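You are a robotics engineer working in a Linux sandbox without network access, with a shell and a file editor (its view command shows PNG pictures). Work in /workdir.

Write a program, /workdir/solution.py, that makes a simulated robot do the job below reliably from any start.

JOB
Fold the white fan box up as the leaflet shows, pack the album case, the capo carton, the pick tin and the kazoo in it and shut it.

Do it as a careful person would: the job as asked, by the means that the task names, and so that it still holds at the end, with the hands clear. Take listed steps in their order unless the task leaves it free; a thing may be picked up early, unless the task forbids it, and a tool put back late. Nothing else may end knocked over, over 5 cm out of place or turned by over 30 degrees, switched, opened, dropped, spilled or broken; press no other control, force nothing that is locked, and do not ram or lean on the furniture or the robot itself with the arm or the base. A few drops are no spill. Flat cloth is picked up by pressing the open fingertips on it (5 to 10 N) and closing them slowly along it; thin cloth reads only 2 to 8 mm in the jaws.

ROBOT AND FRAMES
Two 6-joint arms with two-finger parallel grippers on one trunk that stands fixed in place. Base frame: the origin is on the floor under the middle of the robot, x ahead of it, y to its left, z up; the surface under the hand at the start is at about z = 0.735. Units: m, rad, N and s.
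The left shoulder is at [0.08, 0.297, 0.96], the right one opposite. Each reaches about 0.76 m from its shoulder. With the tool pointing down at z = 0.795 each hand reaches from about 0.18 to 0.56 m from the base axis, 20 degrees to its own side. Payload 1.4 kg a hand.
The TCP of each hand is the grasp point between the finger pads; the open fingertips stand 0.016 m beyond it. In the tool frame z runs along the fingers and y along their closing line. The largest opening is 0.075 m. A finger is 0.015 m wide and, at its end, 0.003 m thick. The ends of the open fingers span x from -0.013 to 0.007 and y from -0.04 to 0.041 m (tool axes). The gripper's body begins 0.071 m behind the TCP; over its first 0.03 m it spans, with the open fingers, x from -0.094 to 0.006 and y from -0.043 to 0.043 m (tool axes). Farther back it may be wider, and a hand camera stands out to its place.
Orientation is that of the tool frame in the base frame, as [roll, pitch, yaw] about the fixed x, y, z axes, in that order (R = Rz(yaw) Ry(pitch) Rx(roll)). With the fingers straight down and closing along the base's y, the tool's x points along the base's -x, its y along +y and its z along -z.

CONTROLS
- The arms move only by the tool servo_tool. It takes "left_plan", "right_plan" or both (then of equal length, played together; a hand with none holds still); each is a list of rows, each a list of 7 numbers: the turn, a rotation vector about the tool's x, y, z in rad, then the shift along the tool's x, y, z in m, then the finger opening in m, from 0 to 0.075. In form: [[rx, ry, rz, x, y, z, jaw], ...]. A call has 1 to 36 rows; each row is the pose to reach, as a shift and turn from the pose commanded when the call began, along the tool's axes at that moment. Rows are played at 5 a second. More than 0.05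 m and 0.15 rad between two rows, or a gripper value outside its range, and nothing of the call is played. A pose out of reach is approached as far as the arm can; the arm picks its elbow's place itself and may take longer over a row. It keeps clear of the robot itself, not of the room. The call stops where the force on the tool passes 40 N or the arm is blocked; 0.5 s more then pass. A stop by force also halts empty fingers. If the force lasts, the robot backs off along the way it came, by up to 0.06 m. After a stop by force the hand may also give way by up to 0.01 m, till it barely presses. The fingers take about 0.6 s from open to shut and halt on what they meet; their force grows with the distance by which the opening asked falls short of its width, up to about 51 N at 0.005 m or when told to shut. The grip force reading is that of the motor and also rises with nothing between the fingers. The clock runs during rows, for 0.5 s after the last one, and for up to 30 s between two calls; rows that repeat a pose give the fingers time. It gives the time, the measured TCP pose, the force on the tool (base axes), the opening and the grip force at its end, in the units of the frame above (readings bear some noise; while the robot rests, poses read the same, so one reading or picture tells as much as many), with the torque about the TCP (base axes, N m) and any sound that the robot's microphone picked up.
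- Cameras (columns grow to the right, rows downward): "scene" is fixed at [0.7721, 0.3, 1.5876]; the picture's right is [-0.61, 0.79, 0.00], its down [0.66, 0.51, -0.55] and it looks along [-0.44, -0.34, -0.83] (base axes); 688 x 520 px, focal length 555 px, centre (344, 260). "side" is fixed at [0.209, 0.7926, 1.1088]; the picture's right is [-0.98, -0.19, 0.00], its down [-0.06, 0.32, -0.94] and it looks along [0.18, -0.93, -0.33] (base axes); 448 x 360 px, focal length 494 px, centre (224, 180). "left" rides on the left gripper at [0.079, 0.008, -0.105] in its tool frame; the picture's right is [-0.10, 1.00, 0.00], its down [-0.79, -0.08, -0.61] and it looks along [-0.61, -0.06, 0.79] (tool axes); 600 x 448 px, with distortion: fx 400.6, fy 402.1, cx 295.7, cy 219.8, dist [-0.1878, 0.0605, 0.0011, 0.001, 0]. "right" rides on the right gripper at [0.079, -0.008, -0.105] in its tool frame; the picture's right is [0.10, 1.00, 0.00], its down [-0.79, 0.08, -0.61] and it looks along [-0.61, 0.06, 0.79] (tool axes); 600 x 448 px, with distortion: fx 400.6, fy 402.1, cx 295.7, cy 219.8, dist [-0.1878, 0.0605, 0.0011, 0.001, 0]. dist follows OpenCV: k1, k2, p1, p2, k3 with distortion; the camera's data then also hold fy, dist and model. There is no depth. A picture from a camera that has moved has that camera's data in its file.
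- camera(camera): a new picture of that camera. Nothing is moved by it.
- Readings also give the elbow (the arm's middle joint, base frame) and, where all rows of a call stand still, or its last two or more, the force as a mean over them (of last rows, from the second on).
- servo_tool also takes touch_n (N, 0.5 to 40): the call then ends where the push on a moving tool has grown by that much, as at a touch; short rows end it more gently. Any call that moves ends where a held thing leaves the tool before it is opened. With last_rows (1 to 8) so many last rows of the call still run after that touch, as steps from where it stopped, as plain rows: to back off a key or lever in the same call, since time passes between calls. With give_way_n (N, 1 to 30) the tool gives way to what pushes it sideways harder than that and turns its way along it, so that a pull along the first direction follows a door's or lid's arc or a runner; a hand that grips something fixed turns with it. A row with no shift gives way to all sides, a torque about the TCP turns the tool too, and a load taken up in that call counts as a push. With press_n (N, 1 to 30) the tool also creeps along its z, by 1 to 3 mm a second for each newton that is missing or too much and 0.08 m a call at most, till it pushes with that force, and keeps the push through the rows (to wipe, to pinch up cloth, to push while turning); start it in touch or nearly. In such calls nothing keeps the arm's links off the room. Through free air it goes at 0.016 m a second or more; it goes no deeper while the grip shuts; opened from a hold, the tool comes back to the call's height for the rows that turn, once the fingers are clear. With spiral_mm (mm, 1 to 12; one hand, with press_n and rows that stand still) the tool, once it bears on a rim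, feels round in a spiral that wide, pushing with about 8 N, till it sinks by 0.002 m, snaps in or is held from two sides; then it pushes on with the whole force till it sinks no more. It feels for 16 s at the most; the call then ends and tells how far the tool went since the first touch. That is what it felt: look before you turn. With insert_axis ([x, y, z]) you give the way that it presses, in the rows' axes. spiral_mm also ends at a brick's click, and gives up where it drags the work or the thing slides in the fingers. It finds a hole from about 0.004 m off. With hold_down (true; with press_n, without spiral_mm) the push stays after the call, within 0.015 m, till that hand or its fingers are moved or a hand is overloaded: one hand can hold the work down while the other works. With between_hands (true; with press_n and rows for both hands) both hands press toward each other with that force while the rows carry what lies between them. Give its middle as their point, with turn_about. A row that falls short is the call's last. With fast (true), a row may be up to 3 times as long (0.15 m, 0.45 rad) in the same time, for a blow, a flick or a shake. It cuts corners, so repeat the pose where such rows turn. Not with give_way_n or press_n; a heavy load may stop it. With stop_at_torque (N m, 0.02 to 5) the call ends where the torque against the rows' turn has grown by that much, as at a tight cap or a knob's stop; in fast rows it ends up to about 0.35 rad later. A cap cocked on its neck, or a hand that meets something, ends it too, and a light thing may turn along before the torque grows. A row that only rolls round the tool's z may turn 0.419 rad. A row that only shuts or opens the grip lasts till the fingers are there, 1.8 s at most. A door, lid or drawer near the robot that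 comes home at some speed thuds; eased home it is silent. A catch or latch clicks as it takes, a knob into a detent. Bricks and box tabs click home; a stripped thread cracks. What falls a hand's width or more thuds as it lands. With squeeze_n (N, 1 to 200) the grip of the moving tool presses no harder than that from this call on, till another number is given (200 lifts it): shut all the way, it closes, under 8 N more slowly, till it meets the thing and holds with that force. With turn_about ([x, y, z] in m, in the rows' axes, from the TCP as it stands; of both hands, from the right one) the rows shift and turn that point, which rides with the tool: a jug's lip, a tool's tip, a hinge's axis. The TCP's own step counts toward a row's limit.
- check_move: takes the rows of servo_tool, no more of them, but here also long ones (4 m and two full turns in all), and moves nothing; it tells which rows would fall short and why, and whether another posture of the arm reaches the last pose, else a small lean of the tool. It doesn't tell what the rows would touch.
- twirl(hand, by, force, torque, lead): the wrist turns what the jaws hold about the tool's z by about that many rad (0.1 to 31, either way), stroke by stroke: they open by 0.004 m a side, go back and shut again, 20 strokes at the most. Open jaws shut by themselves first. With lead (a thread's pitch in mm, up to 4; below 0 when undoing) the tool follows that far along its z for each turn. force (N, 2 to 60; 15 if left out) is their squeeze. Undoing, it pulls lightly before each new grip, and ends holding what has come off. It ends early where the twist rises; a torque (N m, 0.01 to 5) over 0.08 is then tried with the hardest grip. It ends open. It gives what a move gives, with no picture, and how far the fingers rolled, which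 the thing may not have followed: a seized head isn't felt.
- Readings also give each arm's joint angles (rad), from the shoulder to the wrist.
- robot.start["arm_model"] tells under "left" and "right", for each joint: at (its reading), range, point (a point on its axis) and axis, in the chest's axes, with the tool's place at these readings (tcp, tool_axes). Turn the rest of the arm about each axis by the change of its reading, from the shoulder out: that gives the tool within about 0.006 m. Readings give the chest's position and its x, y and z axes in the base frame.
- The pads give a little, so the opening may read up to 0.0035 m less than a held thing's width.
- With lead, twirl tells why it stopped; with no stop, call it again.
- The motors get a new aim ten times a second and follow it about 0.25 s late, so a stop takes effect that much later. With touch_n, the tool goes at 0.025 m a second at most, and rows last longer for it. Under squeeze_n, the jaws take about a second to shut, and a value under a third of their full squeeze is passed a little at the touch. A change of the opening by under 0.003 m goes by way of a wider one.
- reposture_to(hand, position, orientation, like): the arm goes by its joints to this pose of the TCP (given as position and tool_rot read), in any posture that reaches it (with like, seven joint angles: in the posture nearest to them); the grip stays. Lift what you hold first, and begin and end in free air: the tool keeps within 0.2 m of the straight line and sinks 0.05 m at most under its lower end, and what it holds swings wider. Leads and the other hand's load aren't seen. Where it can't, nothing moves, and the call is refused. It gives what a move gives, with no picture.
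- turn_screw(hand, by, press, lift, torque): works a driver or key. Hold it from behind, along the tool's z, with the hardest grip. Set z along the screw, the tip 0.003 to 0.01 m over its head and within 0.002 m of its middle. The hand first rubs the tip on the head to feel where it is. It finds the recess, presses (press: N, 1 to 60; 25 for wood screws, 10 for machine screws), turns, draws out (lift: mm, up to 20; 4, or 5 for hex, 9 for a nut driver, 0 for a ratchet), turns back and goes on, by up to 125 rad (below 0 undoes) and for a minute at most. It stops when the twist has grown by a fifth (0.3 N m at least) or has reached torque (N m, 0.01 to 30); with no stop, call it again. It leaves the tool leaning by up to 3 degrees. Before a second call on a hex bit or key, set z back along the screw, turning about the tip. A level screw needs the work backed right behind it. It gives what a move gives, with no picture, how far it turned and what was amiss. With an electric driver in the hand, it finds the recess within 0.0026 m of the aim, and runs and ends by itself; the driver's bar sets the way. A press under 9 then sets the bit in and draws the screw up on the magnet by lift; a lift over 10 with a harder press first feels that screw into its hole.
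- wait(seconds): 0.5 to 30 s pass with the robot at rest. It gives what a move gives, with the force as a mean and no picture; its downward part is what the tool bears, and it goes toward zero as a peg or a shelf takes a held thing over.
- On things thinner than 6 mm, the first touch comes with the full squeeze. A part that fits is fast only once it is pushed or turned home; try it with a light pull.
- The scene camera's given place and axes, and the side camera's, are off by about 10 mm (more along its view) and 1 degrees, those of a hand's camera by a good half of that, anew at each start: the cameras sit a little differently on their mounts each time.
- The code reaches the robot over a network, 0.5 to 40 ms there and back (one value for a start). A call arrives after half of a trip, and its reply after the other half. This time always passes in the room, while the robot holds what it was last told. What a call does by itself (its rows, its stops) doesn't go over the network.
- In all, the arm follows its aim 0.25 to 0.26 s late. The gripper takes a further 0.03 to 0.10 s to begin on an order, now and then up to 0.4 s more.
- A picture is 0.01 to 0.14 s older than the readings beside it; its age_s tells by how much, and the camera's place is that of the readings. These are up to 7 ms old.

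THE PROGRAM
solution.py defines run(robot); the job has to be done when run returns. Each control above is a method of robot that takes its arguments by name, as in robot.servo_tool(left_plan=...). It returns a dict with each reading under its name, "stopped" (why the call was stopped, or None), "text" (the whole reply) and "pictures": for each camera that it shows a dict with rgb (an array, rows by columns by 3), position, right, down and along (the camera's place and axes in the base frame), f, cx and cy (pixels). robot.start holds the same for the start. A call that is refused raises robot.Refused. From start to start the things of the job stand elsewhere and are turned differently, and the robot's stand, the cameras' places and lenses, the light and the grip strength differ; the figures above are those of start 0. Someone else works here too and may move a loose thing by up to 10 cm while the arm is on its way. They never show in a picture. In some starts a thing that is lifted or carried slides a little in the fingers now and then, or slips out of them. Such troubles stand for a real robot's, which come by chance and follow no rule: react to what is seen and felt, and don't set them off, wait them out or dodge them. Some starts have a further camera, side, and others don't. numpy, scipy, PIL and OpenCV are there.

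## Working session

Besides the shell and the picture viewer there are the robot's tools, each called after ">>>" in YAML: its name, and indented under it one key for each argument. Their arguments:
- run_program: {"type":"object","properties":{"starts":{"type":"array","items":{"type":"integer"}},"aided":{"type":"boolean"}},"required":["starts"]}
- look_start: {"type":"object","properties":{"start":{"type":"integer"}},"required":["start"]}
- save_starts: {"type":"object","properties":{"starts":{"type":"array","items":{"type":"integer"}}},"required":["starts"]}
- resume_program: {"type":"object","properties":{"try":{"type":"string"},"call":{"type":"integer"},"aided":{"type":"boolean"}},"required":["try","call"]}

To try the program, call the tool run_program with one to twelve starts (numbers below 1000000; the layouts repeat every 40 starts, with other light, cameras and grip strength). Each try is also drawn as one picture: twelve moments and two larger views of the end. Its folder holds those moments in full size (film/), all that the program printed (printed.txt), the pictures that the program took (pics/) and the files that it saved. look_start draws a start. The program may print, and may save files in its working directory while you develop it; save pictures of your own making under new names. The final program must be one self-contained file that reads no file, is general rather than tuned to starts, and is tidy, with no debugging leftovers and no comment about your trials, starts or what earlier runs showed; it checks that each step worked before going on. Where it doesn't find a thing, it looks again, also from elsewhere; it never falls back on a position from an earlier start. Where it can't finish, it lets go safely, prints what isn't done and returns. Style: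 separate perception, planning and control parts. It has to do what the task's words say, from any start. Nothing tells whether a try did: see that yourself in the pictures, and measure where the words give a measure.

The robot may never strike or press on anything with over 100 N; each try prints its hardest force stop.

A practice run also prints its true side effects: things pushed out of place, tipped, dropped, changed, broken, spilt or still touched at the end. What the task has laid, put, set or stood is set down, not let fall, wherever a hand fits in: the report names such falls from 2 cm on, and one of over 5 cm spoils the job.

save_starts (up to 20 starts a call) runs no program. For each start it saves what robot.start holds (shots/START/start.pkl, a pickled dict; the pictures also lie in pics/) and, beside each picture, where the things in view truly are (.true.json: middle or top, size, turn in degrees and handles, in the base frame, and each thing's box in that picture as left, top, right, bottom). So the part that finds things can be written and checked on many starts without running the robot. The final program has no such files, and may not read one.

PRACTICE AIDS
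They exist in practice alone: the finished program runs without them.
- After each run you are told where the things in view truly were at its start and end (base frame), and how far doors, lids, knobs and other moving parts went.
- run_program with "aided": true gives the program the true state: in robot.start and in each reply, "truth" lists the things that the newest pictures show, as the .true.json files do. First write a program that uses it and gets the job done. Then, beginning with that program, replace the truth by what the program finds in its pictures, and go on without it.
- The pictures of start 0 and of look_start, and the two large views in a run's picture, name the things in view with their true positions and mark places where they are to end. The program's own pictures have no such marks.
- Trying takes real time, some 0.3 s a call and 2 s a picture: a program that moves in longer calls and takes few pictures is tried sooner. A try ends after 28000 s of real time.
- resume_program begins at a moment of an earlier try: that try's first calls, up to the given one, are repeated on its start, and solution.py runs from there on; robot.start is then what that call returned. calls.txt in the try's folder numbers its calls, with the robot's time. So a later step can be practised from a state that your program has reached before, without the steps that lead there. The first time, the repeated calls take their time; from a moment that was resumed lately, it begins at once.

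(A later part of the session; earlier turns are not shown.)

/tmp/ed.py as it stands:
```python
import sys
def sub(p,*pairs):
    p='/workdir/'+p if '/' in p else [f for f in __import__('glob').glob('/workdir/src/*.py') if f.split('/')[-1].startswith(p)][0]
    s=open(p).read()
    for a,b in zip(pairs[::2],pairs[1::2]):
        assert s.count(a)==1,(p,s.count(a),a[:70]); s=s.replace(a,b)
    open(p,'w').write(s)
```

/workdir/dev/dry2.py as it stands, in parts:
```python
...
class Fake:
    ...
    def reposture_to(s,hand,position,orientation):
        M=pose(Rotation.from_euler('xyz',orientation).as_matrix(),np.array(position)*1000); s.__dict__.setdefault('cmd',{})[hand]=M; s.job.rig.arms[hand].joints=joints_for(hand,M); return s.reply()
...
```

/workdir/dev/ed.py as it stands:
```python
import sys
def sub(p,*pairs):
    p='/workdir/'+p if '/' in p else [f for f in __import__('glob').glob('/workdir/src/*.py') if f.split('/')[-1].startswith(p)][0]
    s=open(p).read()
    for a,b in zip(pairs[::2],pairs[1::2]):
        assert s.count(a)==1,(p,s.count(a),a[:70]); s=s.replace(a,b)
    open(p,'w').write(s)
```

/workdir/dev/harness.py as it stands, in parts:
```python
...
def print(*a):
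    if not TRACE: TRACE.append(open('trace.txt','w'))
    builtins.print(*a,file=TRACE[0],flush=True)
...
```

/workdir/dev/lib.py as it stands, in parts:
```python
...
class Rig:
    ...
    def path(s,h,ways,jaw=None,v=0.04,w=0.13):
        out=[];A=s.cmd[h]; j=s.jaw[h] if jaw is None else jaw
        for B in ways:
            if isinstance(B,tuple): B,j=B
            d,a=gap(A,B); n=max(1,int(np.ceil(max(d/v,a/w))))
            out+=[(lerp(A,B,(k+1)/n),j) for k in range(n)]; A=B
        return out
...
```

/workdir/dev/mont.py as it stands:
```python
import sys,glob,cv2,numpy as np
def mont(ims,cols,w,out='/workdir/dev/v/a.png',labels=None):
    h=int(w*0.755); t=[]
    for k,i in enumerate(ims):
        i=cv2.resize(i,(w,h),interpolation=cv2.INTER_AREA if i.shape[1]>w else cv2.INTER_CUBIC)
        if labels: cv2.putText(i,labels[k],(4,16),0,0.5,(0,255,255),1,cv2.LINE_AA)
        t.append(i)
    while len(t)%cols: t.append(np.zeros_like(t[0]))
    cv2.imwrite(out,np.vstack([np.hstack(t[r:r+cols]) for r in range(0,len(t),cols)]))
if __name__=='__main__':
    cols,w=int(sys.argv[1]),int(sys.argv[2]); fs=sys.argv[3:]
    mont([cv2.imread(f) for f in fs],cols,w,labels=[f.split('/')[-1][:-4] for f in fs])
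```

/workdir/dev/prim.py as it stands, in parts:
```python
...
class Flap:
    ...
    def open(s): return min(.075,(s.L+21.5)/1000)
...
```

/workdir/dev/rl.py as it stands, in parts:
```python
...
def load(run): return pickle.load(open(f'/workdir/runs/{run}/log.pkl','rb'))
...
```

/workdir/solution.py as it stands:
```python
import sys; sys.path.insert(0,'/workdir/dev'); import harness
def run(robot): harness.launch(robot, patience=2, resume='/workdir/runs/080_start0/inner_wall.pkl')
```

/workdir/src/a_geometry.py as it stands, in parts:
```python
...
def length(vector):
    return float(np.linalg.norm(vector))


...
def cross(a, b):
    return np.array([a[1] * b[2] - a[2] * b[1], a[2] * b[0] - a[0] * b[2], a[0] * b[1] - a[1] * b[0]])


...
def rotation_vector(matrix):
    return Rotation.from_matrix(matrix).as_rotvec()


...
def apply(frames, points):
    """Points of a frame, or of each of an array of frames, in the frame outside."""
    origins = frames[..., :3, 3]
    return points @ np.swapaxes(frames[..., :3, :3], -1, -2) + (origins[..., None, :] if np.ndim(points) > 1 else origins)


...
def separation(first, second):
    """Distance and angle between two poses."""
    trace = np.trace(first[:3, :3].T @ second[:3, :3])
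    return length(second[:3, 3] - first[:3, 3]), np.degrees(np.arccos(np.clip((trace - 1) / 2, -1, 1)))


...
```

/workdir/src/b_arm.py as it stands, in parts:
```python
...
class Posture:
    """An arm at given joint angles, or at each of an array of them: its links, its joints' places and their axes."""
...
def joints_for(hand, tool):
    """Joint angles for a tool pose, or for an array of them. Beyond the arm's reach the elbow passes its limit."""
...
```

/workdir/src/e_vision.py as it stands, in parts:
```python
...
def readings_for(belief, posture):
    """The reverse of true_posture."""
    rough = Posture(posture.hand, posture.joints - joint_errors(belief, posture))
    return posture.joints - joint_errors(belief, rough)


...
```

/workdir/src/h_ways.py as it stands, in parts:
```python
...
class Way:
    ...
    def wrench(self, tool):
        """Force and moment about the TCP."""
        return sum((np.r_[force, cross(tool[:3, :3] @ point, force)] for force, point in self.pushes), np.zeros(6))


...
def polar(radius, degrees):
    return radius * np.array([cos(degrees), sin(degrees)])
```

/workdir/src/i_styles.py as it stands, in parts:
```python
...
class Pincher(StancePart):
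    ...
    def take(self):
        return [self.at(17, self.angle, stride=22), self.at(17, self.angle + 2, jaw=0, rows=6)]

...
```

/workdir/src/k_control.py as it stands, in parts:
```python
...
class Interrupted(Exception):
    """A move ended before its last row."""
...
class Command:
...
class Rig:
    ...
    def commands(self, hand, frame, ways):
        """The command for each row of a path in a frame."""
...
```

```bash
cd /workdir; python dev/lc.py 084_start0 212 271; python dev/rl.py 084_start0 222 226 232 262
```

```text
212 lift:15 t592  L tip[-43. 523. 248.] aim[-43. 523. 249.] F[ 1. -0. -1.] w1.9 g0 R tip[  -4. -190.   81.] aim[  -5. -187.   80.] F[ 1.  0. -1.] w3.0 g0 | [ 411. -118.   10.] e [-2.  2.  1.]  
213 lift:15 t595  L tip[-43. 524. 248.] aim[-43. 523. 249.] F[0. 0. 0.] w1.9 g0 R tip[-112. -221.   75.] aim[-109. -221.   75.] F[ 1.  0. -0.] w65.9 g0 | [ 411. -118.   10.] e [-2.  2.  1.]  
215 lift_flat:35 t597  L tip[-41. 525. 249.] aim[-41. 524. 249.] F[ 0. -0. -0.] w1.9 g0 R tip[-108. -219.    3.] aim[ -96. -221.    3.] F[-5.  0.  5.] w66.4 g2 | [ 411. -118.   10.] e [-2.  1.  1.]  
216 lift_flat:38 t598  R tip[-107. -219.    2.] aim[ -91. -221.    3.] F[-7.  1.  6.] w66.4 g2 | [ 411. -119.   10.] e [-2.  2.  1.]  
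217 lift_flat:38 t599  R tip[-101. -219.    2.] aim[ -86. -221.    3.] F[-5. -0.  3.] w66.4 g2 | [ 412. -118.   10.] e [-3.  1.  1.]  
218 lift_flat:38 t600  R tip[ -70. -223.    7.] aim[ -81. -221.    3.] F[-1.  0. -0.] w65.9 g0 | [ 415. -108.   16.] e [-6. -9. -5.] T=35 
219 lift_flat:39 t603  R tip[ -71. -221.    1.] aim[ -75. -221.    0.] F[-9.  1. 22.] w57.2 g13 | [ 415. -108.   17.] e [-6. -9. -6.] nw=2 
220 lift_flat:44 t609  R tip[ -53. -221.    5.] aim[ -68. -221.   14.] F[-0. -1. 12.] w20.0 g0 | [ 414. -108.   17.] e [-5. -9. -6.]  
221 lift:25 t611  R tip[ -77. -221.   73.] aim[ -77. -221.   75.] F[ 2. -0.  0.] w66.7 g0 | [ 414. -108.   17.] e [-5. -9. -6.]  
225 stand_panel_up:79 t626  L tip[ 14. 517. 250.] aim[ 13. 516. 249.] F[ 1. -1. -0.] w1.9 g0 R tip[-95. -86. 109.] aim[-96. -86. 107.] F[-0.  1. -2.] w44.6 g0 | [ 414. -108.   17.] e [-2.  1.  0.]  
229 stand_panel_up:79 t629  R tip[-92. -44.  47.] aim[-92. -45.  46.] F[-1. -0.  0.] w2.2 g51 | [ 416. -107.   17.] e [-4.  0.  0.]  
230 stand_panel_up:79 t631  R tip[-108.  -97.   47.] aim[-108.  -96.   46.] F[ 2. -0. -0.] w2.2 g51 | [ 424. -170.   10.] e [-12.  64.   7.]  
231 stand_panel_up:79 t633  L tip[-49. 581. 250.] aim[-50. 580. 249.] F[ 0. -0.  0.] w1.9 g0 R tip[-95. -86. 107.] aim[-96. -86. 107.] F[-0.  1. -2.] w45.1 g0 | [ 424. -170.   10.] e [-3. -2.  0.]  
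235 lift:15 t636  L tip[-47. 578. 250.] aim[-48. 576. 249.] F[1. 0. 0.] w1.9 g0 R tip[-110. -227.   75.] aim[-109. -228.   76.] F[ 0. -0.  0.] w66.2 g0 | [ 424. -170.   10.] e [-2.  2.  0.]  
237 lift_flat:35 t638  L tip[-46. 579. 250.] aim[-47. 577. 249.] F[ 0. -0. -0.] w1.9 g0 R tip[ -96. -227.    7.] aim[ -96. -228.    5.] F[-2. -0.  1.] w66.2 g0 | [ 424. -169.   10.] e [-2.  1.  1.]  
238 lift_flat:38 t639  R tip[ -81. -229.    7.] aim[ -91. -228.    5.] F[-2.  1.  1.] w66.2 g0 | [ 423. -164.   14.] e [-1. -4. -3.] T=33 
239 lift_flat:39 t643  R tip[ -83. -227.    2.] aim[ -86. -228.    2.] F[-7.  0. 19.] w58.6 g15 | [ 423. -163.   14.] e [-1. -5. -3.] nw=5 
240 lift_flat:44 t648  L tip[-45. 579. 251.] aim[-47. 577. 249.] F[-0. -0. -1.] w1.9 g0 R tip[ -84. -226.   11.] aim[ -79. -228.   15.] F[-3. -2. 13.] w41.3 g10 | [ 425. -162.   15.] e [-3. -6. -4.] nw=32 
241 lift:25 t650  R tip[ -91. -227.   76.] aim[ -89. -228.   76.] F[ 1.  0. -1.] w66.2 g0 | [ 425. -162.   15.] e [-3. -6. -4.] nw=12 
243 lift:15 t652  L tip[  1. 575. 251.] aim[ -0. 573. 249.] F[ 0.  1. -1.] w1.9 g0 R tip[-110. -226.   76.] aim[-109. -228.   76.] F[ 1.  0. -1.] w66.2 g0 | [ 425. -162.   15.] e [-1.  0.  0.]  
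245 lift:22 t656  L tip[  1. 575. 251.] aim[ -1. 573. 249.] F[ 0. -0. -0.] w1.9 g0 R tip[-106. -223.    2.] aim[-106. -228.    3.] F[-4.  1. 18.] w52.1 g8 | [ 425. -162.   15.] e [-1.  0.  0.]  
246 lift:24 t663  R tip[-101. -224.   15.] aim[-100. -228.   18.] F[-2.  1. 12.] w41.0 g7 | [ 426. -161.   15.] e [-2. -1.  0.] nw=54 
247 lift:25 t666  R tip[-111. -227.   76.] aim[-109. -228.   76.] F[ 2. -0. -1.] w65.9 g0 | [ 425. -161.   15.] e [-1. -1.  0.] nw=26 
249 lift:22 t669  L tip[  3. 574. 251.] aim[  1. 573. 249.] F[ 1.  0. -1.] w1.9 g0 R tip[-107. -223.    3.] aim[-104. -228.    3.] F[-1.  3. 18.] w45.6 g8 | [ 425. -161.   15.] e [-0. -0.  1.]  
250 lift:24 t676  L tip[  3. 575. 251.] aim[  1. 573. 249.] F[1. 0. 0.] w1.9 g0 R tip[-100. -222.   14.] aim[ -98. -228.   16.] F[-2.  2. 12.] w37.3 g6 | [ 426. -161.   15.] e [-1. -0.  1.] nw=69 
251 lift:25 t679  R tip[-110. -227.   76.] aim[-109. -228.   76.] F[ 3. -1. -1.] w66.4 g0 | [ 426. -162.   15.] e [-1.  0.  1.] nw=36 
253 bend:49 t686  L tip[  6. 575. 251.] aim[  4. 573. 249.] F[-0. -1. -1.] w1.9 g0 R tip[-110. -224.   75.] aim[-109. -226.   76.] F[-1.  1.  0.] w66.4 g0 | [ 426. -162.   15.] e [-1.  0.  1.]  
255 bend:52 t692  L tip[  7. 575. 251.] aim[  5. 573. 249.] F[-0. -1. -1.] w1.9 g0 R tip[-102. -222.    7.] aim[-103. -226.    8.] F[ 1.  0. 10.] w31.6 g9 | [ 425. -162.   15.] e [-1.  0.  1.] nw=59 
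256 bend:53 t694  R tip[ -91. -223.    2.] aim[ -84. -226.    4.] F[-3. -0.  6.] w2.4 g28 | [ 420. -164.   15.] e [4. 2. 1.] nw=108 
257 bend:55 t696  R tip[ -85. -224.    3.] aim[ -83. -226.    7.] F[ 1. -0.  3.] w2.2 g51 | [ 424. -165.   16.] e [-0.  3.  0.] nw=119 T=31 
258 bend:56 t699  | [ 424. -165.   16.] e [-0.  3.  0.]  
259 bend:57 t702  R tip[ -97. -225.   79.] aim[ -97. -226.   81.] F[-0. -0. -1.] w30.0 g0 | [ 424. -163.   15.] e [-0.  1.  1.] nw=67 
261 overfold:62 t709  L tip[  9. 576. 252.] aim[  7. 574. 249.] F[1. 0. 0.] w1.9 g0 R tip[ -85. -225.   68.] aim[ -79. -228.   71.] F[-1.  0.  1.] w74.8 g0 | [ 424. -163.   15.] e [-2. -0.  1.]  
265 overfold:65 t714  L tip[  9. 574. 252.] aim[  7. 572. 249.] F[-0. -0.  1.] w1.9 g0 R tip[ -73. -225.    3.] aim[ -65. -228.    4.] F[-0.  1. 22.] w40.8 g3 | [ 424. -163.   15.] e [-2.  1.  1.] nw=92 
266 overfold:66 t715  R tip[ -73. -225.    3.] aim[ -65. -228.    4.] F[-1.  1. 23.] w40.0 g11 | [ 424. -163.   15.] e [-2.  1.  1.] nw=94 
267 overfold:69 t721  R tip[ -64. -228.   14.] aim[ -54. -228.    8.] F[ 2. -0.  1.] w18.6 g1 | [ 428. -166.   17.] e [-6.  4. -1.] nw=127 stopped in row 26 (right hand): the force on the tool passed its limit at 56 N (the readings are from after the stop); the commanded pose is now the measured one
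268 insist:276 t723  L tip[  9. 574. 252.] aim[  9. 574. 252.] F[ 0. -1.  0.] w1.9 g0 R tip[ -62. -229.   19.] aim[ -37. -220.   83.] F[-2.  2.  7.] w42.9 g0 | [ 435. -166.   17.] e [-13.   4.  -1.] nbe=83 nw=100 
222 False [-5.1 -8.9 -6.2] ffe=86/90 nw=12/3
226 False [-2.2  1.4  0.4] ffe=83/90
232 False [-3.1 -1.7  0.1] ffe=82/90
262 False [-1.5 -0.5  1.1] ffe=83/90
```

View /workdir/dev/v/a.png

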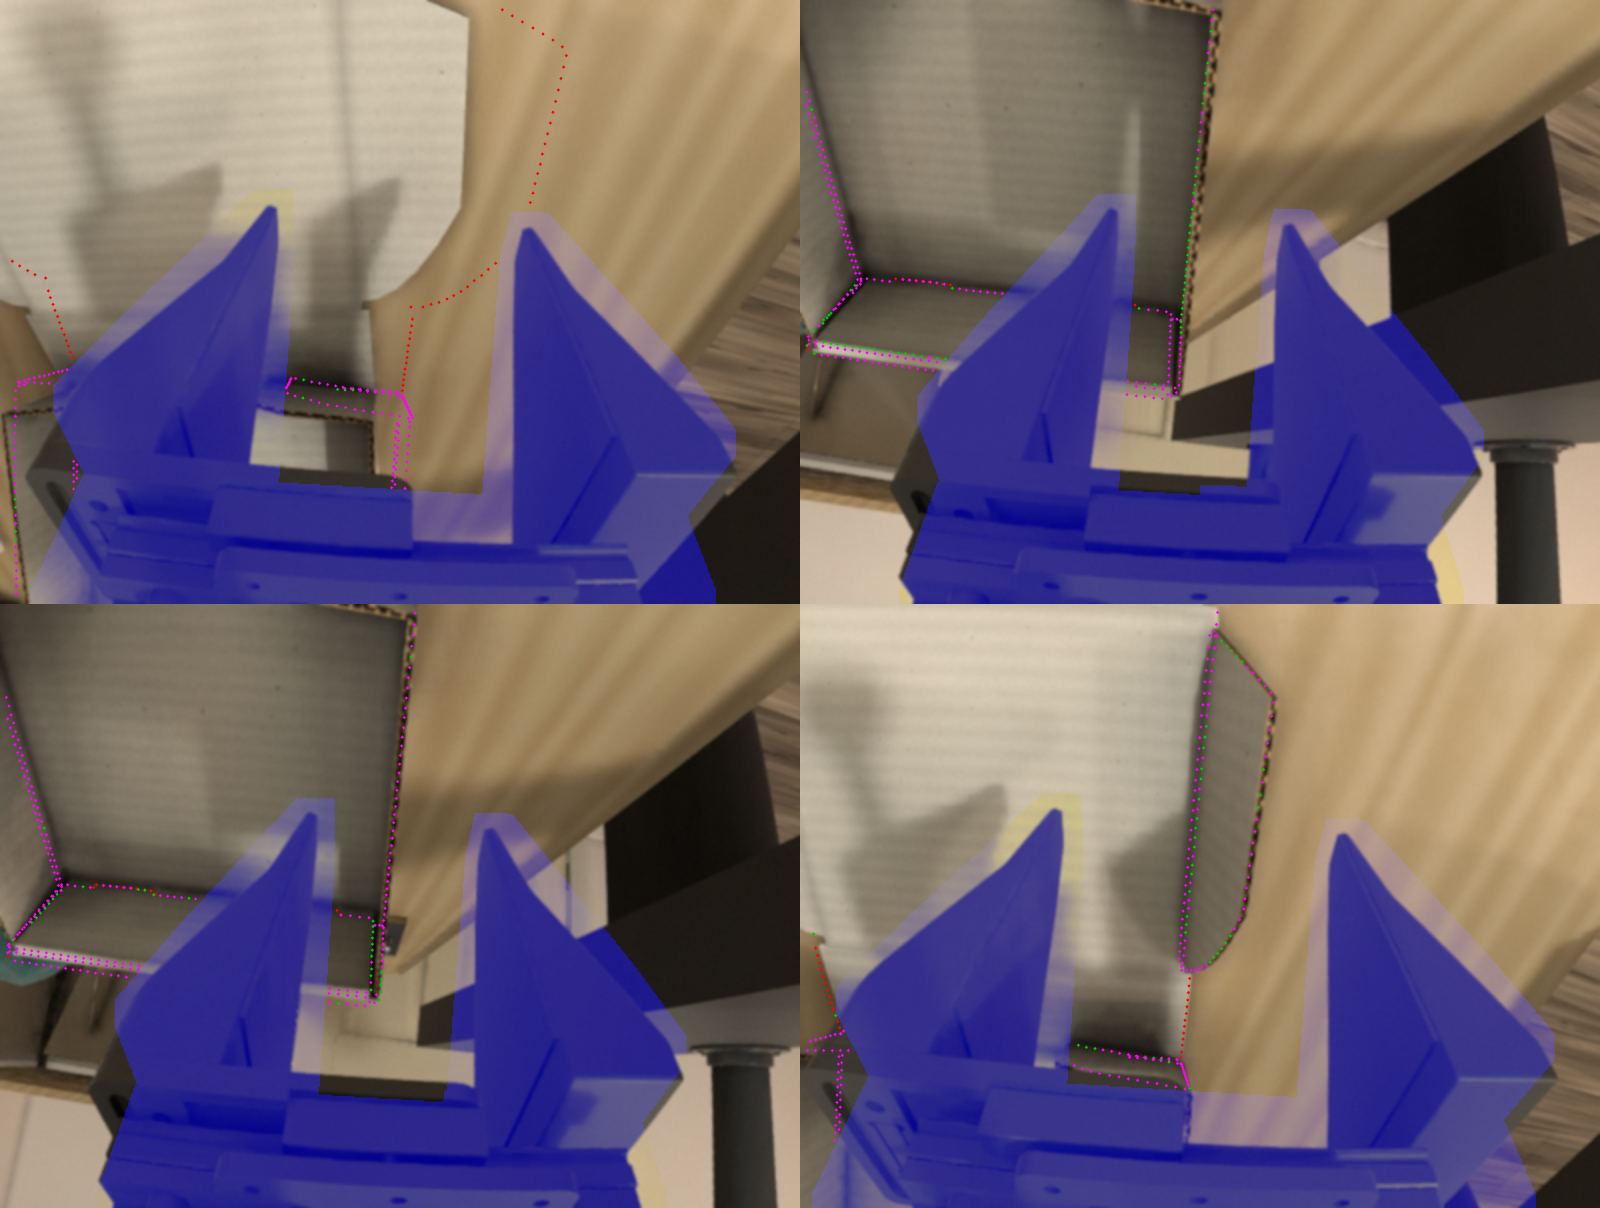

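View /workdir/runs/084_start0/film.png

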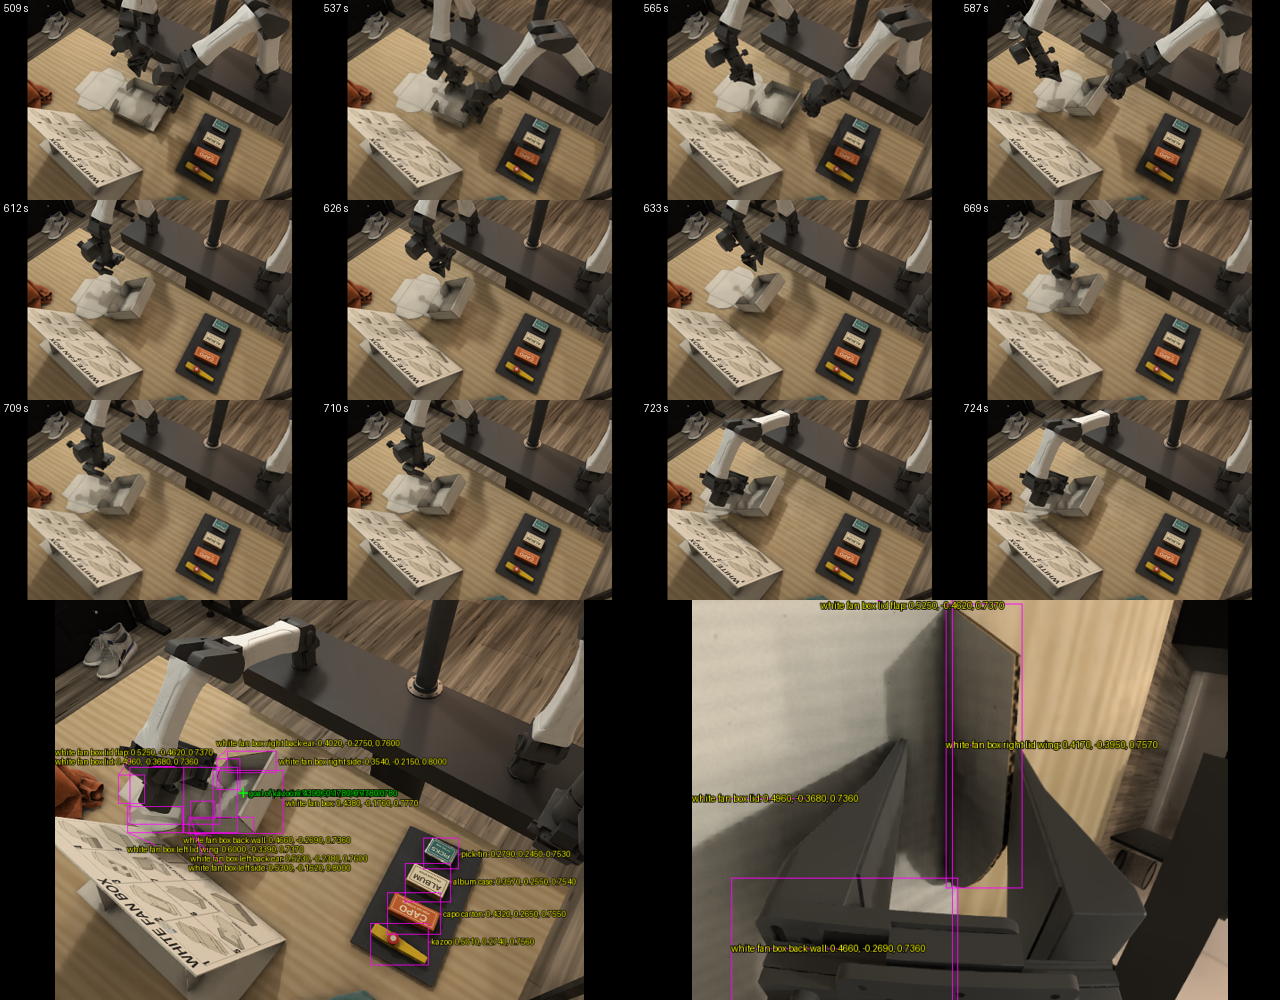

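```bash
cd /workdir; python - <<'E'
import sys,pickle; sys.path[:0]=['/workdir/src','/workdir/dev']
from m_job import *
np.set_printoptions(precision=2,suppress=True,linewidth=220)
L=pickle.load(open('/workdir/runs/084_start0/log.pkl','rb'))
for c in L['calls']:
    if c['n'] in (240,246,261,265,266,267,268): print(c['n'],c['r']['right_joint angles'],c['r']['right_moment'],joints_for('right',c['aim']['right'])); 
    if c['n'] in (267,268): print(c['r']['text'][:900])
print(JOINT_LOW,JOINT_HIGH)
E
ls runs/084_start0 runs/084_start0/film
```

```text
240 [-0.073, 0.866, 0.0, 1.648, 1.054, 1.824, -1.744] [0.13, -0.2, 0.05] [-0.05  0.84  1.67  1.01  1.84 -1.79]
246 [-0.035, 1.079, 0.0, 1.337, 1.388, 1.892, -1.754] [0.14, -0.2, -0.02] [-0.02  1.06  1.36  1.35  1.92 -1.8 ]
261 [-0.119, 0.414, 0.0, 2.047, 0.644, 1.712, -1.904] [0.03, -0.02, -0.03] [-0.1   0.4   2.05  0.63  1.73 -1.96]
265 [-0.091, 0.651, 0.0, 1.998, 0.508, 1.73, -1.873] [0.16, -0.42, -0.07] [-0.07  0.64  2.01  0.47  1.75 -1.93]
266 [-0.091, 0.651, 0.0, 1.998, 0.508, 1.731, -1.873] [0.17, -0.23, -0.09] [-0.07  0.64  2.01  0.47  1.75 -1.93]
267 [0.0, 1.271, 0.0, 0.976, 1.587, 1.92, -1.663] [0.03, -0.06, -0.05] [ 0.01  1.18  1.1   1.42  1.9  -1.8 ]
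time: 720.7
left_position: [0.2788, 0.3914, 1.0014]
left_tool_rot: [3.133, 0.056, 3.1]
left_contact_force: [-1.4, -0.2, -0.7]
left_moment: [0.02, 0.02, 0.01]
left_width: 0.0019
left_grip_force: 0.0
left_joint angles: [-0.337, -0.026, 0.0, 1.758, 1.356, 1.559, -0.379]
left_elbow: [0.0719, 0.3041, 1.2241]
right_position: [0.4267, -0.3981, 0.7628]
right_tool_rot: [2.402, -0.204, -1.27]
right_contact_force: [1.6, 0.1, 0.7]
right_moment: [0.03, -0.06, -0.05]
right_width: 0.0186
right_grip_force: 0.6
right_joint angles: [0.0, 1.271, 0.0, 0.976, 1.587, 1.92, -1.663]
right_elbow: [0.3321, -0.3002, 1.0382]
right joints allow a turn about the tool's z of: [0.0, 0.0]
chest position: [0.0001, 0.0001, 0.96]
chest axes: [[1.0, 0.0001, 0.0], [-0.0001, 1.0, 0.0], [0.0, 0.0, 1.0]]
stops so far: 1, the hardest at 56 N
stopped in row 26 (right hand): the force on the tool passed its limit at 56 N (the read
268 [0.0, 1.26, 0.0, 0.977, 1.587, 1.925, -1.656] [0.0, -0.3, 0.03] [ 0.05  1.29  0.66  1.88  1.92 -1.69]
time: 723.4
left_position: [0.2787, 0.3914, 1.0015]
left_tool_rot: [3.133, 0.054, 3.1]
left_contact_force: [0.3, -0.8, 0.2]
left_moment: [0.01, -0.02, 0.02]
left_width: 0.0019
left_grip_force: 0.0
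left_joint angles: [-0.337, -0.026, 0.0, 1.758, 1.356, 1.559, -0.379]
left_elbow: [0.0719, 0.3041, 1.2241]
right_position: [0.4282, -0.3986, 0.7671]
right_tool_rot: [2.411, -0.215, -1.274]
right_contact_force: [-2.9, 1.2, 6.6]
right_moment: [0.0, -0.3, 0.03]
right_width: 0.0429
right_grip_force: 0.0
right_joint angles: [0.0, 1.26, 0.0, 0.977, 1.587, 1.925, -1.656]
right_elbow: [0.3309, -0.2999, 1.0413]
right hand out of reach, approached as far as the arm can: row 10 (row 10: joint 4 at its end (1 is at the shoulder); short by 0.023 m and 0.017 rad)
right joints allow a turn about the tool's z of: [0.0, 0.0]
chest position: [-0.0002, 0.0002, 0.96]
chest axes: [[1.0, 0.0, 0.0002], [0.0, 1.0, -0.
[-2.58 -1.54  0.04 -1.54  0.04 -2.06] [3.02 2.06 3.05 1.54 3.11 2.06]
runs/084_start0:
back_wall.pkl
calls.txt
film
film.png
inner_wall.pkl
log.pkl
near_wing.pkl
pics
printed.txt
solution.py
src
trace.txt

runs/084_start0/film:
00_509s.png
01_537s.png
02_565s.png
03_587s.png
04_612s.png
05_626s.png
06_633s.png
07_669s.png
08_709s.png
09_710s.png
10_723s.png
11_724s.png
```

```bash
cd /workdir; cat dev/t_track.py; for r in runs/*/log.pkl; do python - $r <<'E'
import sys,pickle; sys.path[:0]=['/workdir/src','/workdir/dev']
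L=pickle.load(open(sys.argv[1],'rb')); print(sys.argv[1].split('/')[1],len(L['looks']),[l['n'] for l in L['looks']][:1],[l['n'] for l in L['looks']][-1:],end=' | ')
E
done
```

```text
import sys; sys.path[:0]=['/workdir/dev']
from rl import *
rng=np.random.default_rng(0); G=[];B=[]
for run in sys.argv[1:]:
    for l in load(run)['looks']:
        if l['n']<40 or l['n']>215 or l['truth'][0] is None: continue
        T=tracker_of(l); f=T.folds
        for k,a in l['truth'][1].items():
            if abs(f[k]-a)>2*T.belief.spread(k)[0]+2: T.belief.reset(k,a+rng.normal()*4,5)
        for v in views_of(l):
            T.note_posture(v); b,odds,share=T.fit_box(T.belief,v); G.append((share,odds))
            e=np.array([fold_angles(b)[k]-a for k,a in l['truth'][1].items()])
            if share<.5 or np.abs(e).max()>9: print(run,l['n'],v.camera,'%.2f %.0f'%(share,odds),err(b,l))
            p=T.belief.copy(); a=rng.uniform(0,6.3); p['box'][:]+=[*(rng.uniform(25,100)*np.array([np.cos(a),np.sin(a)])),rng.normal()*4]
            b,odds,share=T.fit_box(p,v); B.append((share,odds))
G,B=np.array(G),np.array(B); np.set_printoptions(precision=2)
print('good',len(G),np.percentile(G,[0,5,20,50],axis=0).T); print('bad',B[np.argsort(-B[:,0])[:10]].T)
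060_start0 5 [3] [11] | 062_start0 36 [3] [132] | 063_start0 103 [3] [392] | 063_start1 59 [3] [245] | 063_start2 16 [3] [43] | 064_start0 25 [3] [89] | 064_start1 27 [3] [95] | 064_start2 36 [3] [132] | 065_start0 2 [155] [158] | 066_start0 2 [155] [158] | 067_start0 29 [155] [314] | 068_start0 11 [155] [208] | 069_start0 2 [155] [158] | 070_start0 2 [155] [158] | 071_start0 2 [155] [158] | 072_start0 2 [155] [158] | 073_start0 2 [155] [158] | 074_start0 2 [155] [158] | 075_start0 2 [155] [158] | 076_start0 19 [155] [226] | 077_start0 26 [155] [259] | 078_start0 14 [156] [219] | 079_start0 4 [170] [190] | 080_start0 22 [103] [214] | 081_start0 5 [179] [200] | 082_start0 1 [204] [204] | 083_start0 9 [179] [236] | 084_start0 22 [179] [271] | Traceback (most recent call last):
  File "<stdin>", line 2, in <module>
TypeError: list indices must be integers or slices, not str
Traceback (most recent call last):
  File "<stdin>", line 2, in <module>
TypeError: list indices must be integers or slices, not str
Traceback (most recent call last):
  File "<stdin>", line 2, in <module>
TypeError: list indices must be integers or slices, not str
Traceback (most recent call last):
  File "<stdin>", line 2, in <module>
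TypeError: list indices must be integers or slices, not str
Traceback (most recent call last):
  File "<stdin>", line 2, in <module>
TypeError: list indices must be integers or slices, not str
Traceback (most recent call last):
  File "<stdin>", line 2, in <module>
TypeError: list indices must be integers or slices, not str
Traceback (most recent call last):
  File "<stdin>", line 2, in <module>
TypeError: list indices must be integers or slices, not str
Traceback (most recent call last):
  File "<stdin>", line 2, in <module>
TypeError: list indices must be integers or slices, not str
Traceback (most recent call last):
  File "<stdin>", line 2, in <module>
TypeError: list indices must be integers or slices, not str
Traceback (most recent call last):
  File "<stdin>", line 2, in <module>
TypeError: list indices must be integers or slices, not str
Traceback (most recent call last):
  File "<stdin>", line 2, in <module>
TypeError: list indices must be integers or slices, not str
Traceback (most recent call last):
  File "<stdin>", line 2, in <module>
TypeError: list indices must be integers or slices, not str
Traceback (most recent call last):
  File "<stdin>", line 2, in <module>
TypeError: list indices must be integers or slices, not str
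Traceback (most recent call last):
  File "<stdin>", line 2, in <module>
TypeError: list indices must be integers or slices, not str
Traceback (most recent call last):
  File "<stdin>", line 2, in <module>
TypeError: list indices must be integers or slices, not str
Traceback (most recent call last):
  File "<stdin>", line 2, in <module>
TypeError: list indices must be integers or slices, not str
Traceback (most recent call last):
  File "<stdin>", line 2, in <module>
TypeError: list indices must be integers or slices, not str
Traceback (most recent call last):
  File "<stdin>", line 2, in <module>
TypeError: list indices must be integers or slices, not str
Traceback (most recent call last):
  File "<stdin>", line 2, in <module>
TypeError: list indices must be integers or slices, not str
Traceback (most recent call last):
  File "<stdin>", line 2, in <module>
TypeError: list indices must be integers or slices, not str
Traceback (most recent call last):
  File "<stdin>", line 2, in <module>
TypeError: list indices must be integers or slices, not str
Traceback (most recent call last):
  File "<stdin>", line 2, in <module>
TypeError: list indices must be integers or slices, not str
Traceback (most recent call last):
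  File "<stdin>", line 2, in <module>
TypeError: list indices must be integers or slices, not str
Traceback (most recent call last):
  File "<stdin>", line 2, in <module>
TypeError: list indices must be integers or slices, not str
Traceback (most recent call last):
  File "<stdin>", line 2, in <module>
TypeError: list indices must be integers or slices, not str
Traceback (most recent call last):
  File "<stdin>", line 2, in <module>
TypeError: list indices must be integers or slices, not str
Traceback (most recent call last):
  File "<stdin>", line 2, in <module>
TypeError: list indices must be integers or slices, not str
Traceback (most recent call last):
  File "<stdin>", line 2, in <module>
TypeError: list indices must be integers or slices, not str
Traceback (most recent call last):
  File "<stdin>", line 2, in <module>
TypeError: list indices must be integers or slices, not str
Traceback (most recent call last):
  File "<stdin>", line 2, in <module>
TypeError: list indices must be integers or slices, not str
Traceback (most recent call last):
  File "<stdin>", line 2, in <module>
TypeError: list indices must be integers or slices, not str
Traceback (most recent call last):
  File "<stdin>", line 2, in <module>
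TypeError: list indices must be integers or slices, not str
Traceback (most recent call last):
  File "<stdin>", line 2, in <module>
TypeError: list indices must be integers or slices, not str
Traceback (most recent call last):
  File "<stdin>", line 2, in <module>
TypeError: list indices must be integers or slices, not str
Traceback (most recent call last):
  File "<stdin>", line 2, in <module>
TypeError: list indices must be integers or slices, not str
Traceback (most recent call last):
  File "<stdin>", line 2, in <module>
TypeError: list indices must be integers or slices, not str
Traceback (most recent call last):
  File "<stdin>", line 2, in <module>
TypeError: list indices must be integers or slices, not str
Traceback (most recent call last):
  File "<stdin>", line 2, in <module>
TypeError: list indices must be integers or slices, not str
Traceback (most recent call last):
  File "<stdin>", line 2, in <module>
TypeError: list indices must be integers or slices, not str
Traceback (most recent call last):
  File "<stdin>", line 2, in <module>
TypeError: list indices must be integers or slices, not str
Traceback (most recent call last):
  File "<stdin>", line 2, in <module>
TypeError: list indices must be integers or slices, not str
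Traceback (most recent call last):
  File "<stdin>", line 2, in <module>
TypeError: list indices must be integers or slices, not str
Traceback (most recent call last):
  File "<stdin>", line 2, in <module>
TypeError: list indices must be integers or slices, not str
Traceback (most recent call last):
  File "<stdin>", line 2, in <module>
TypeError: list indices must be integers or slices, not str
Traceback (most recent call last):
  File "<stdin>", line 2, in <module>
TypeError: list indices must be integers or slices, not str
Traceback (most recent call last):
  File "<stdin>", line 2, in <module>
TypeError: list indices must be integers or slices, not str
Traceback (most recent call last):
  File "<stdin>", line 2, in <module>
TypeError: list indices must be integers or slices, not str
Traceback (most recent call last):
  File "<stdin>", line 2, in <module>
TypeError: list indices must be integers or slices, not str
Traceback (most recent call last):
  File "<stdin>", line 2, in <module>
TypeError: list indices must be integers or slices, not str
Traceback (most recent call last):
  File "<stdin>", line 2, in <module>
TypeError: list indices must be integers or slices, not str
Traceback (most recent call last):
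  File "<stdin>", line 2, in <module>
TypeError: list indices must be integers or slices, not str
Traceback (most recent call last):
  File "<stdin>", line 2, in <module>
TypeError: list indices must be integers or slices, not str
Traceback (most recent call last):
  File "<stdin>", line 2, in <module>
TypeError: list indices must be integers or slices, not str
Traceback (most recent call last):
  File "<stdin>", line 2, in <module>
TypeError: list indices must be integers or slices, not str
Traceback (most recent call last):
  File "<stdin>", line 2, in <module>
TypeError: list indices must be integers or slices, not str
Traceback (most recent call last):
  File "<stdin>", line 2, in <module>
TypeError: list indices must be integers or slices, not str
Traceback (most recent call last):
  File "<stdin>", line 2, in <module>
TypeError: list indices must be integers or slices, not str
```

```bash
cd /workdir; PYTHONPATH=dev python - <<'E'
from ed import sub
sub('b_','''def finger_points(''','''def nearest_reachable(hand, joints):
    """Joint angles within their ranges that leave the fingertips in place as far as that can be done."""
    low, high = np.maximum(JOINT_LOW, [-4, -4, 0.33, -4, -4, -4]) + 0.01, JOINT_HIGH - 0.01
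    wanted = Posture(hand, joints).tool
    for _ in range(5):
        free = (joints > low) & (joints < high)
        if free.all():
            break
        posture = Posture(hand, np.clip(joints, low, high))
        tip = apply(posture.tool, TIP_Z * Z)
        slopes = np.hstack([np.cross(posture.axes, tip - posture.places), 40 * posture.axes]) * free[:, None]
        miss = np.r_[apply(wanted, TIP_Z * Z) - tip, 40 * rotation_vector(wanted[:3, :3] @ posture.tool[:3, :3].T)]
        joints = posture.joints + np.linalg.lstsq(slopes.T, miss, rcond=None)[0]
    return np.clip(joints, low, high)


def finger_points(''')
sub('k_','''            joints = readings_for(self.tracker.belief, posture)
''','''            joints = nearest_reachable(hand, readings_for(self.tracker.belief, posture))
''','''            commands.append(Command(Posture(hand, joints + lead).tool, jaw, LOADED_STEP if length(wrench[:3]) > 7 else FREE_STEP))
''','''            command = Posture(hand, nearest_reachable(hand, joints + lead)).tool
            commands.append(Command(command, jaw, LOADED_STEP if length(wrench[:3]) > 7 else FREE_STEP))
''','''        self.take(self.robot.reposture_to(hand=hand, position=(tool[:3, 3] / 1000).tolist(),
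                                          orientation=Rotation.from_matrix(tool[:3, :3]).as_euler("xyz").tolist()))
''','''        tool = Posture(hand, nearest_reachable(hand, joints_for(hand, tool))).tool
        try:
            self.take(self.robot.reposture_to(hand=hand, position=(tool[:3, 3] / 1000).tolist(),
                                              orientation=Rotation.from_matrix(tool[:3, :3]).as_euler("xyz").tolist()))
        except self.robot.Refused as refusal:
            self.arms[hand].in_step = True
            raise Interrupted(str(refusal)) from refusal
''')
sub('i_','''    PRESS, RADIUS = 20, 27
''','''    PRESS = 20
''','''        ways = []
        for angle in (90, 105, 120, 135, 148, 158):
            span = polar(self.RADIUS, angle) + [1.5 * sin(angle) - inner_x, 0]
            width, on_panel = length(span), polar(230 / self.RADIUS * min(1, (angle - 60) / 50), angle + 90)
''','''        ways, radius = [], -0.6 * inner_x
        for angle in (90, 105, 120, 135, 148, 158):
            span = polar(radius, angle) + [1.5 * sin(angle) - inner_x, 0]
            width, on_panel = length(span), polar(230 / radius * min(1, (angle - 60) / 50), angle + 90)
''')
E
python - <<'E'
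import sys; sys.path[:0]=['/workdir/src']
from m_job import *
np.set_printoptions(precision=2,suppress=True)
for q in ([0,1.27,.976,1.75,1.92,-1.66],[0,1.0,.1,1.2,1.6,0],[0.2,.5,1.8,1,1.5,2.3]):
    q=np.array(q); r=nearest_reachable('right',q); a,b=Posture('right',q).tool,Posture('right',r).tool
    print(r,apply(a,16*Z)-apply(b,16*Z),separation(a,b))
E
sed -i "s#080_start0/inner_wall#084_start0/near_wing#" solution.py
```

```text
[ 0.01  1.1   1.23  1.53  1.94 -1.71] [0.56 0.11 0.28] (2.397105717433265, np.float64(7.562584618189908))
[-0.    0.88  0.34  1.08  1.6   0.  ] [-0.01 -0.   -0.01] (0.05169930531870704, np.float64(0.1342737145463131))
[0.14 0.55 1.75 1.02 1.42 2.05] [-0.11  0.78 -0.  ] (2.212600363226002, np.float64(12.085794713982349))
```

>>> resume_program:
  try: "084_start0"
  call: 211
  aided: true

```text
start 0: the program ran to its end; ended at 963 s after 152 calls; force stops 0; side effects: none; picture: runs/085_start0/film.png
truly, at the start (base frame, m): white fan box middle [0.335, -0.064, 0.736], turned -172.0 degrees; album case middle [0.357, 0.255, 0.754], turned -84.0 degrees; white fan box inside top [0.335, -0.066, 0.738], turned -172.0 degrees; capo carton middle [0.432, 0.265, 0.755], turned -81.0 degrees; pick tin middle [0.279, 0.245, 0.753], turned -87.0 degrees; kazoo middle [0.501, 0.274, 0.756], turned -86.0 degrees; white fan box right side middle [0.218, -0.081, 0.736], turned to 0.0 degrees (shut 90.0, open 0.0); white fan box front wall middle [0.32, 0.043, 0.736], turned to -0.0 degrees (shut 90.0, open 0.0); white fan box right front ear middle [0.203, 0.026, 0.736], turned to -0.0 degrees (shut 90.0, open 0.0); white fan box wall top middle [0.316, 0.073, 0.736], turned to -0.0 degrees (shut 90.0, open 0.0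); white fan box inner wall middle [0.312, 0.102, 0.736], turned to 0.0 degrees (shut 90.0, open 0.0); white fan box right back ear middle [0.233, -0.187, 0.736], turned to 0.0 degrees (shut 90.0, open 0.0); white fan box back wall middle [0.35, -0.171, 0.736], turned to -0.0 degrees (shut 90.0, open 0.0); white fan box left side middle [0.452, -0.048, 0.736], turned to 0.0 degrees (shut 90.0, open 0.0); white fan box left front ear middle [0.437, 0.059, 0.736], turned to -0.0 degrees (shut 90.0, open 0.0); goods board middle [0.39, 0.259, 0.739], turned -82.0 degrees
truly, at the end (base frame, m): white fan box middle [0.383, 0.114, 0.736], turned -177.0 degrees; album case middle [0.353, 0.28, 0.754], turned -89.0 degrees; white fan box inside top [0.383, 0.112, 0.738], turned -177.0 degrees; capo carton middle [0.428, 0.284, 0.755], turned -86.0 degrees; pick tin middle [0.275, 0.274, 0.753], turned -91.0 degrees; kazoo middle [0.498, 0.286, 0.756], turned -92.0 degrees; goods board middle [0.386, 0.282, 0.739], turned -87.0 degrees; white fan box wall top middle [0.379, 0.192, 0.79], turned to 82.1 degrees (shut 90.0, open 0.0); white fan box front wall middle [0.379, 0.196, 0.763], turned to 89.5 degrees (shut 90.0, open 0.0); white fan box inner wall middle [0.379, 0.188, 0.764], turned to 97.0 degrees (shut 90.0, open 0.0); white fan box lid flap middle [0.38, 0.184, 0.766], turned to 86.9 degrees (shut 90.0, open 0.0); white fan box right lid wing middle [0.295, 0.106, 0.768], turned to 88.1 degrees (shut 90.0, open 0.0); white fan box right side middle [0.291, 0.11, 0.763], turned to 89.5 degrees (shut 90.0, open 0.0); white fan box lid middle [0.383, 0.107, 0.789], turned to 92.9 degrees (shut 90.0, open 0.0); white fan box left lid wing middle [0.469, 0.114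, 0.768], turned to 92.2 degrees (shut 90.0, open 0.0); white fan box left side middle [0.474, 0.118, 0.763], turned to 89.5 degrees (shut 90.0, open 0.0)
truly, parts that move: white fan box right side turns from 90 (shut) to 0 (open) degrees: 0 at the start, 0 to 92 on the way, 89.5 at the end; white fan box front wall turns from 90 (shut) to 0 (open) degrees: -0 at the start, -0 to 90.5 on the way, 89.5 at the end; white fan box right front ear turns from 90 (shut) to 0 (open) degrees: -0 at the start, -0 to 90.3 on the way, 89.6 at the end; white fan box wall top turns from 90 (shut) to 0 (open) degrees: -0 at the start, -0 to 89 on the way, 82.1 at the end; white fan box inner wall turns from 90 (shut) to 0 (open) degrees: 0 at the start, 0 to 108.3 on the way, 97 at the end; white fan box right back ear turns from 90 (shut) to 0 (open) degrees: 0 at the start, 0 to 90.1 on the way, 89.5 at the end; white fan box back wall turns from 90 (shut) to 0 (open) degrees: -0 at the start, -0.1 to 90.5 on the way, 87.6 at the end; white fan box left side turns from 90 (shut) to 0 (open) degrees: 0 at the start, 0 to 91.5 on the way, 89.5 at the end
```

```bash
cd /workdir; R=$(ls runs | tail -1); cat runs/$R/trace.txt
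```

```text
near wing @211 t587
 [214] r box [ 409 -117   11] e[-2.3  1.3  0.8] T=37/37 FW=90/90 WT=83/82 IW=96/98 FS=87/89 ffe=86/90 fbe=85/84 NS=88/89 nfe=88/90 nbe=84/85
   Lifter-r(f-1 l0)
 [222] r box [ 409 -118   11] e[-2.   0.4  0.8] nw=10/11
 [226] r box [ 409 -119   11] e[-2.  -0.3  0.9] nw=26/25
 [230] r box [ 410 -118   11] e[-1.8  0.3  0.3] nw=35/35
   Bender-r(f-1 l0)
 [236] r box [ 411 -119   12] e[-3.1 -0.6  1.6] T=32/32 nw=64/67
   Overfolder-r(f-1 l-10)
 [244] r box [ 412 -120   11] e[-2.  -0.7  0.2] nw=88/89
far wing @244 t678
   Lifter-r(f1 l0)
 [251] r box [ 409 -117   10] e[-3.4 -1.2  0.6] fw=10/12
 [255] r box [ 406 -116    9] e[-1.3 -2.1  0.8] fw=22/23
 [259] r box [ 404 -114    8] e[-1.8 -1.9  0. ] FS=91/89 fw=33/35
   Bender-r(f1 l0)
 [265] r box [ 401 -114    8] e[-3.3 -0.7  0.8] fw=64/67
   Overfolder-r(f1 l20)
 [272] r box [ 399 -114    8] e[-4.6  0.3  0.9] fw=64/90
 [277] r box [ 400 -113    8] e[-4.2 -0.5 -0.2] T=28/29 fw=89/92
flap @277 t789
   Lifter-r(f1 l0)
 [284] r box [ 399 -108    8] e[-5.   1.2  1.3] F=11/13 fw=87/92
 [288] r box [ 399 -103    8] e[-4.4  1.4  1.3] F=26/26
 [292] r box [ 399 -100    8] e[-4.3  0.6  1.3] F=37/37
 [294] r LOST box [ 399 -100    8] e[-4.3  0.6  1.3] 
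 [296] sc+r box [401 -99   8] e[-2.4  1.8  1.3] FS=87/89 fw=94/92 nbe=80/83
   Bender-r(f1 l10)
 [302] r box [ 400 -100    9] e[-2.6 -0.6  0.7] F=68/67
tray @302 t846
 [305] l LOST box [ 400 -100    9] e[-2.6 -0.6  0.7] 
   Leveller-l(f-1 l18)
 [310] sc+l box [400 -97   9] e[-2.8  1.5  1.1] T=0/0 BW=31/30 nfe=85/90
lid @310 t858
   Tucker-l(f-1 l10) LidPusher-r(f-1 l20)
 [330] sc+r LOST box [400 -97   9] e[  18.1 -209.5    6.1] BW=89/32 L=92/5 F=87/66 fw=90/92 nbe=80/85
 [332] sc+r LOST box [400 -97   9] e[  18.1 -209.5    6.1] 
 [337] sc LOST box [653 -22 -32] e[ 271. -135.  -34.] BW=89/41
 [338] si LOST box [ 266 -466  -82] e[-116. -579.  -84.] 
 [341] r box [376 114   4] e[-6.3  0.6  1.5] BW=40/41 L=6/5 F=66/66 nbe=88/85
   Tucker-l(f-1 l18) LidPusher-r(f-1 l20)
 [361] sc+r box [377 113   3] e[-5.6 -1.1  0.3] BW=89/88 L=92/93 F=87/87
end @ 363
```

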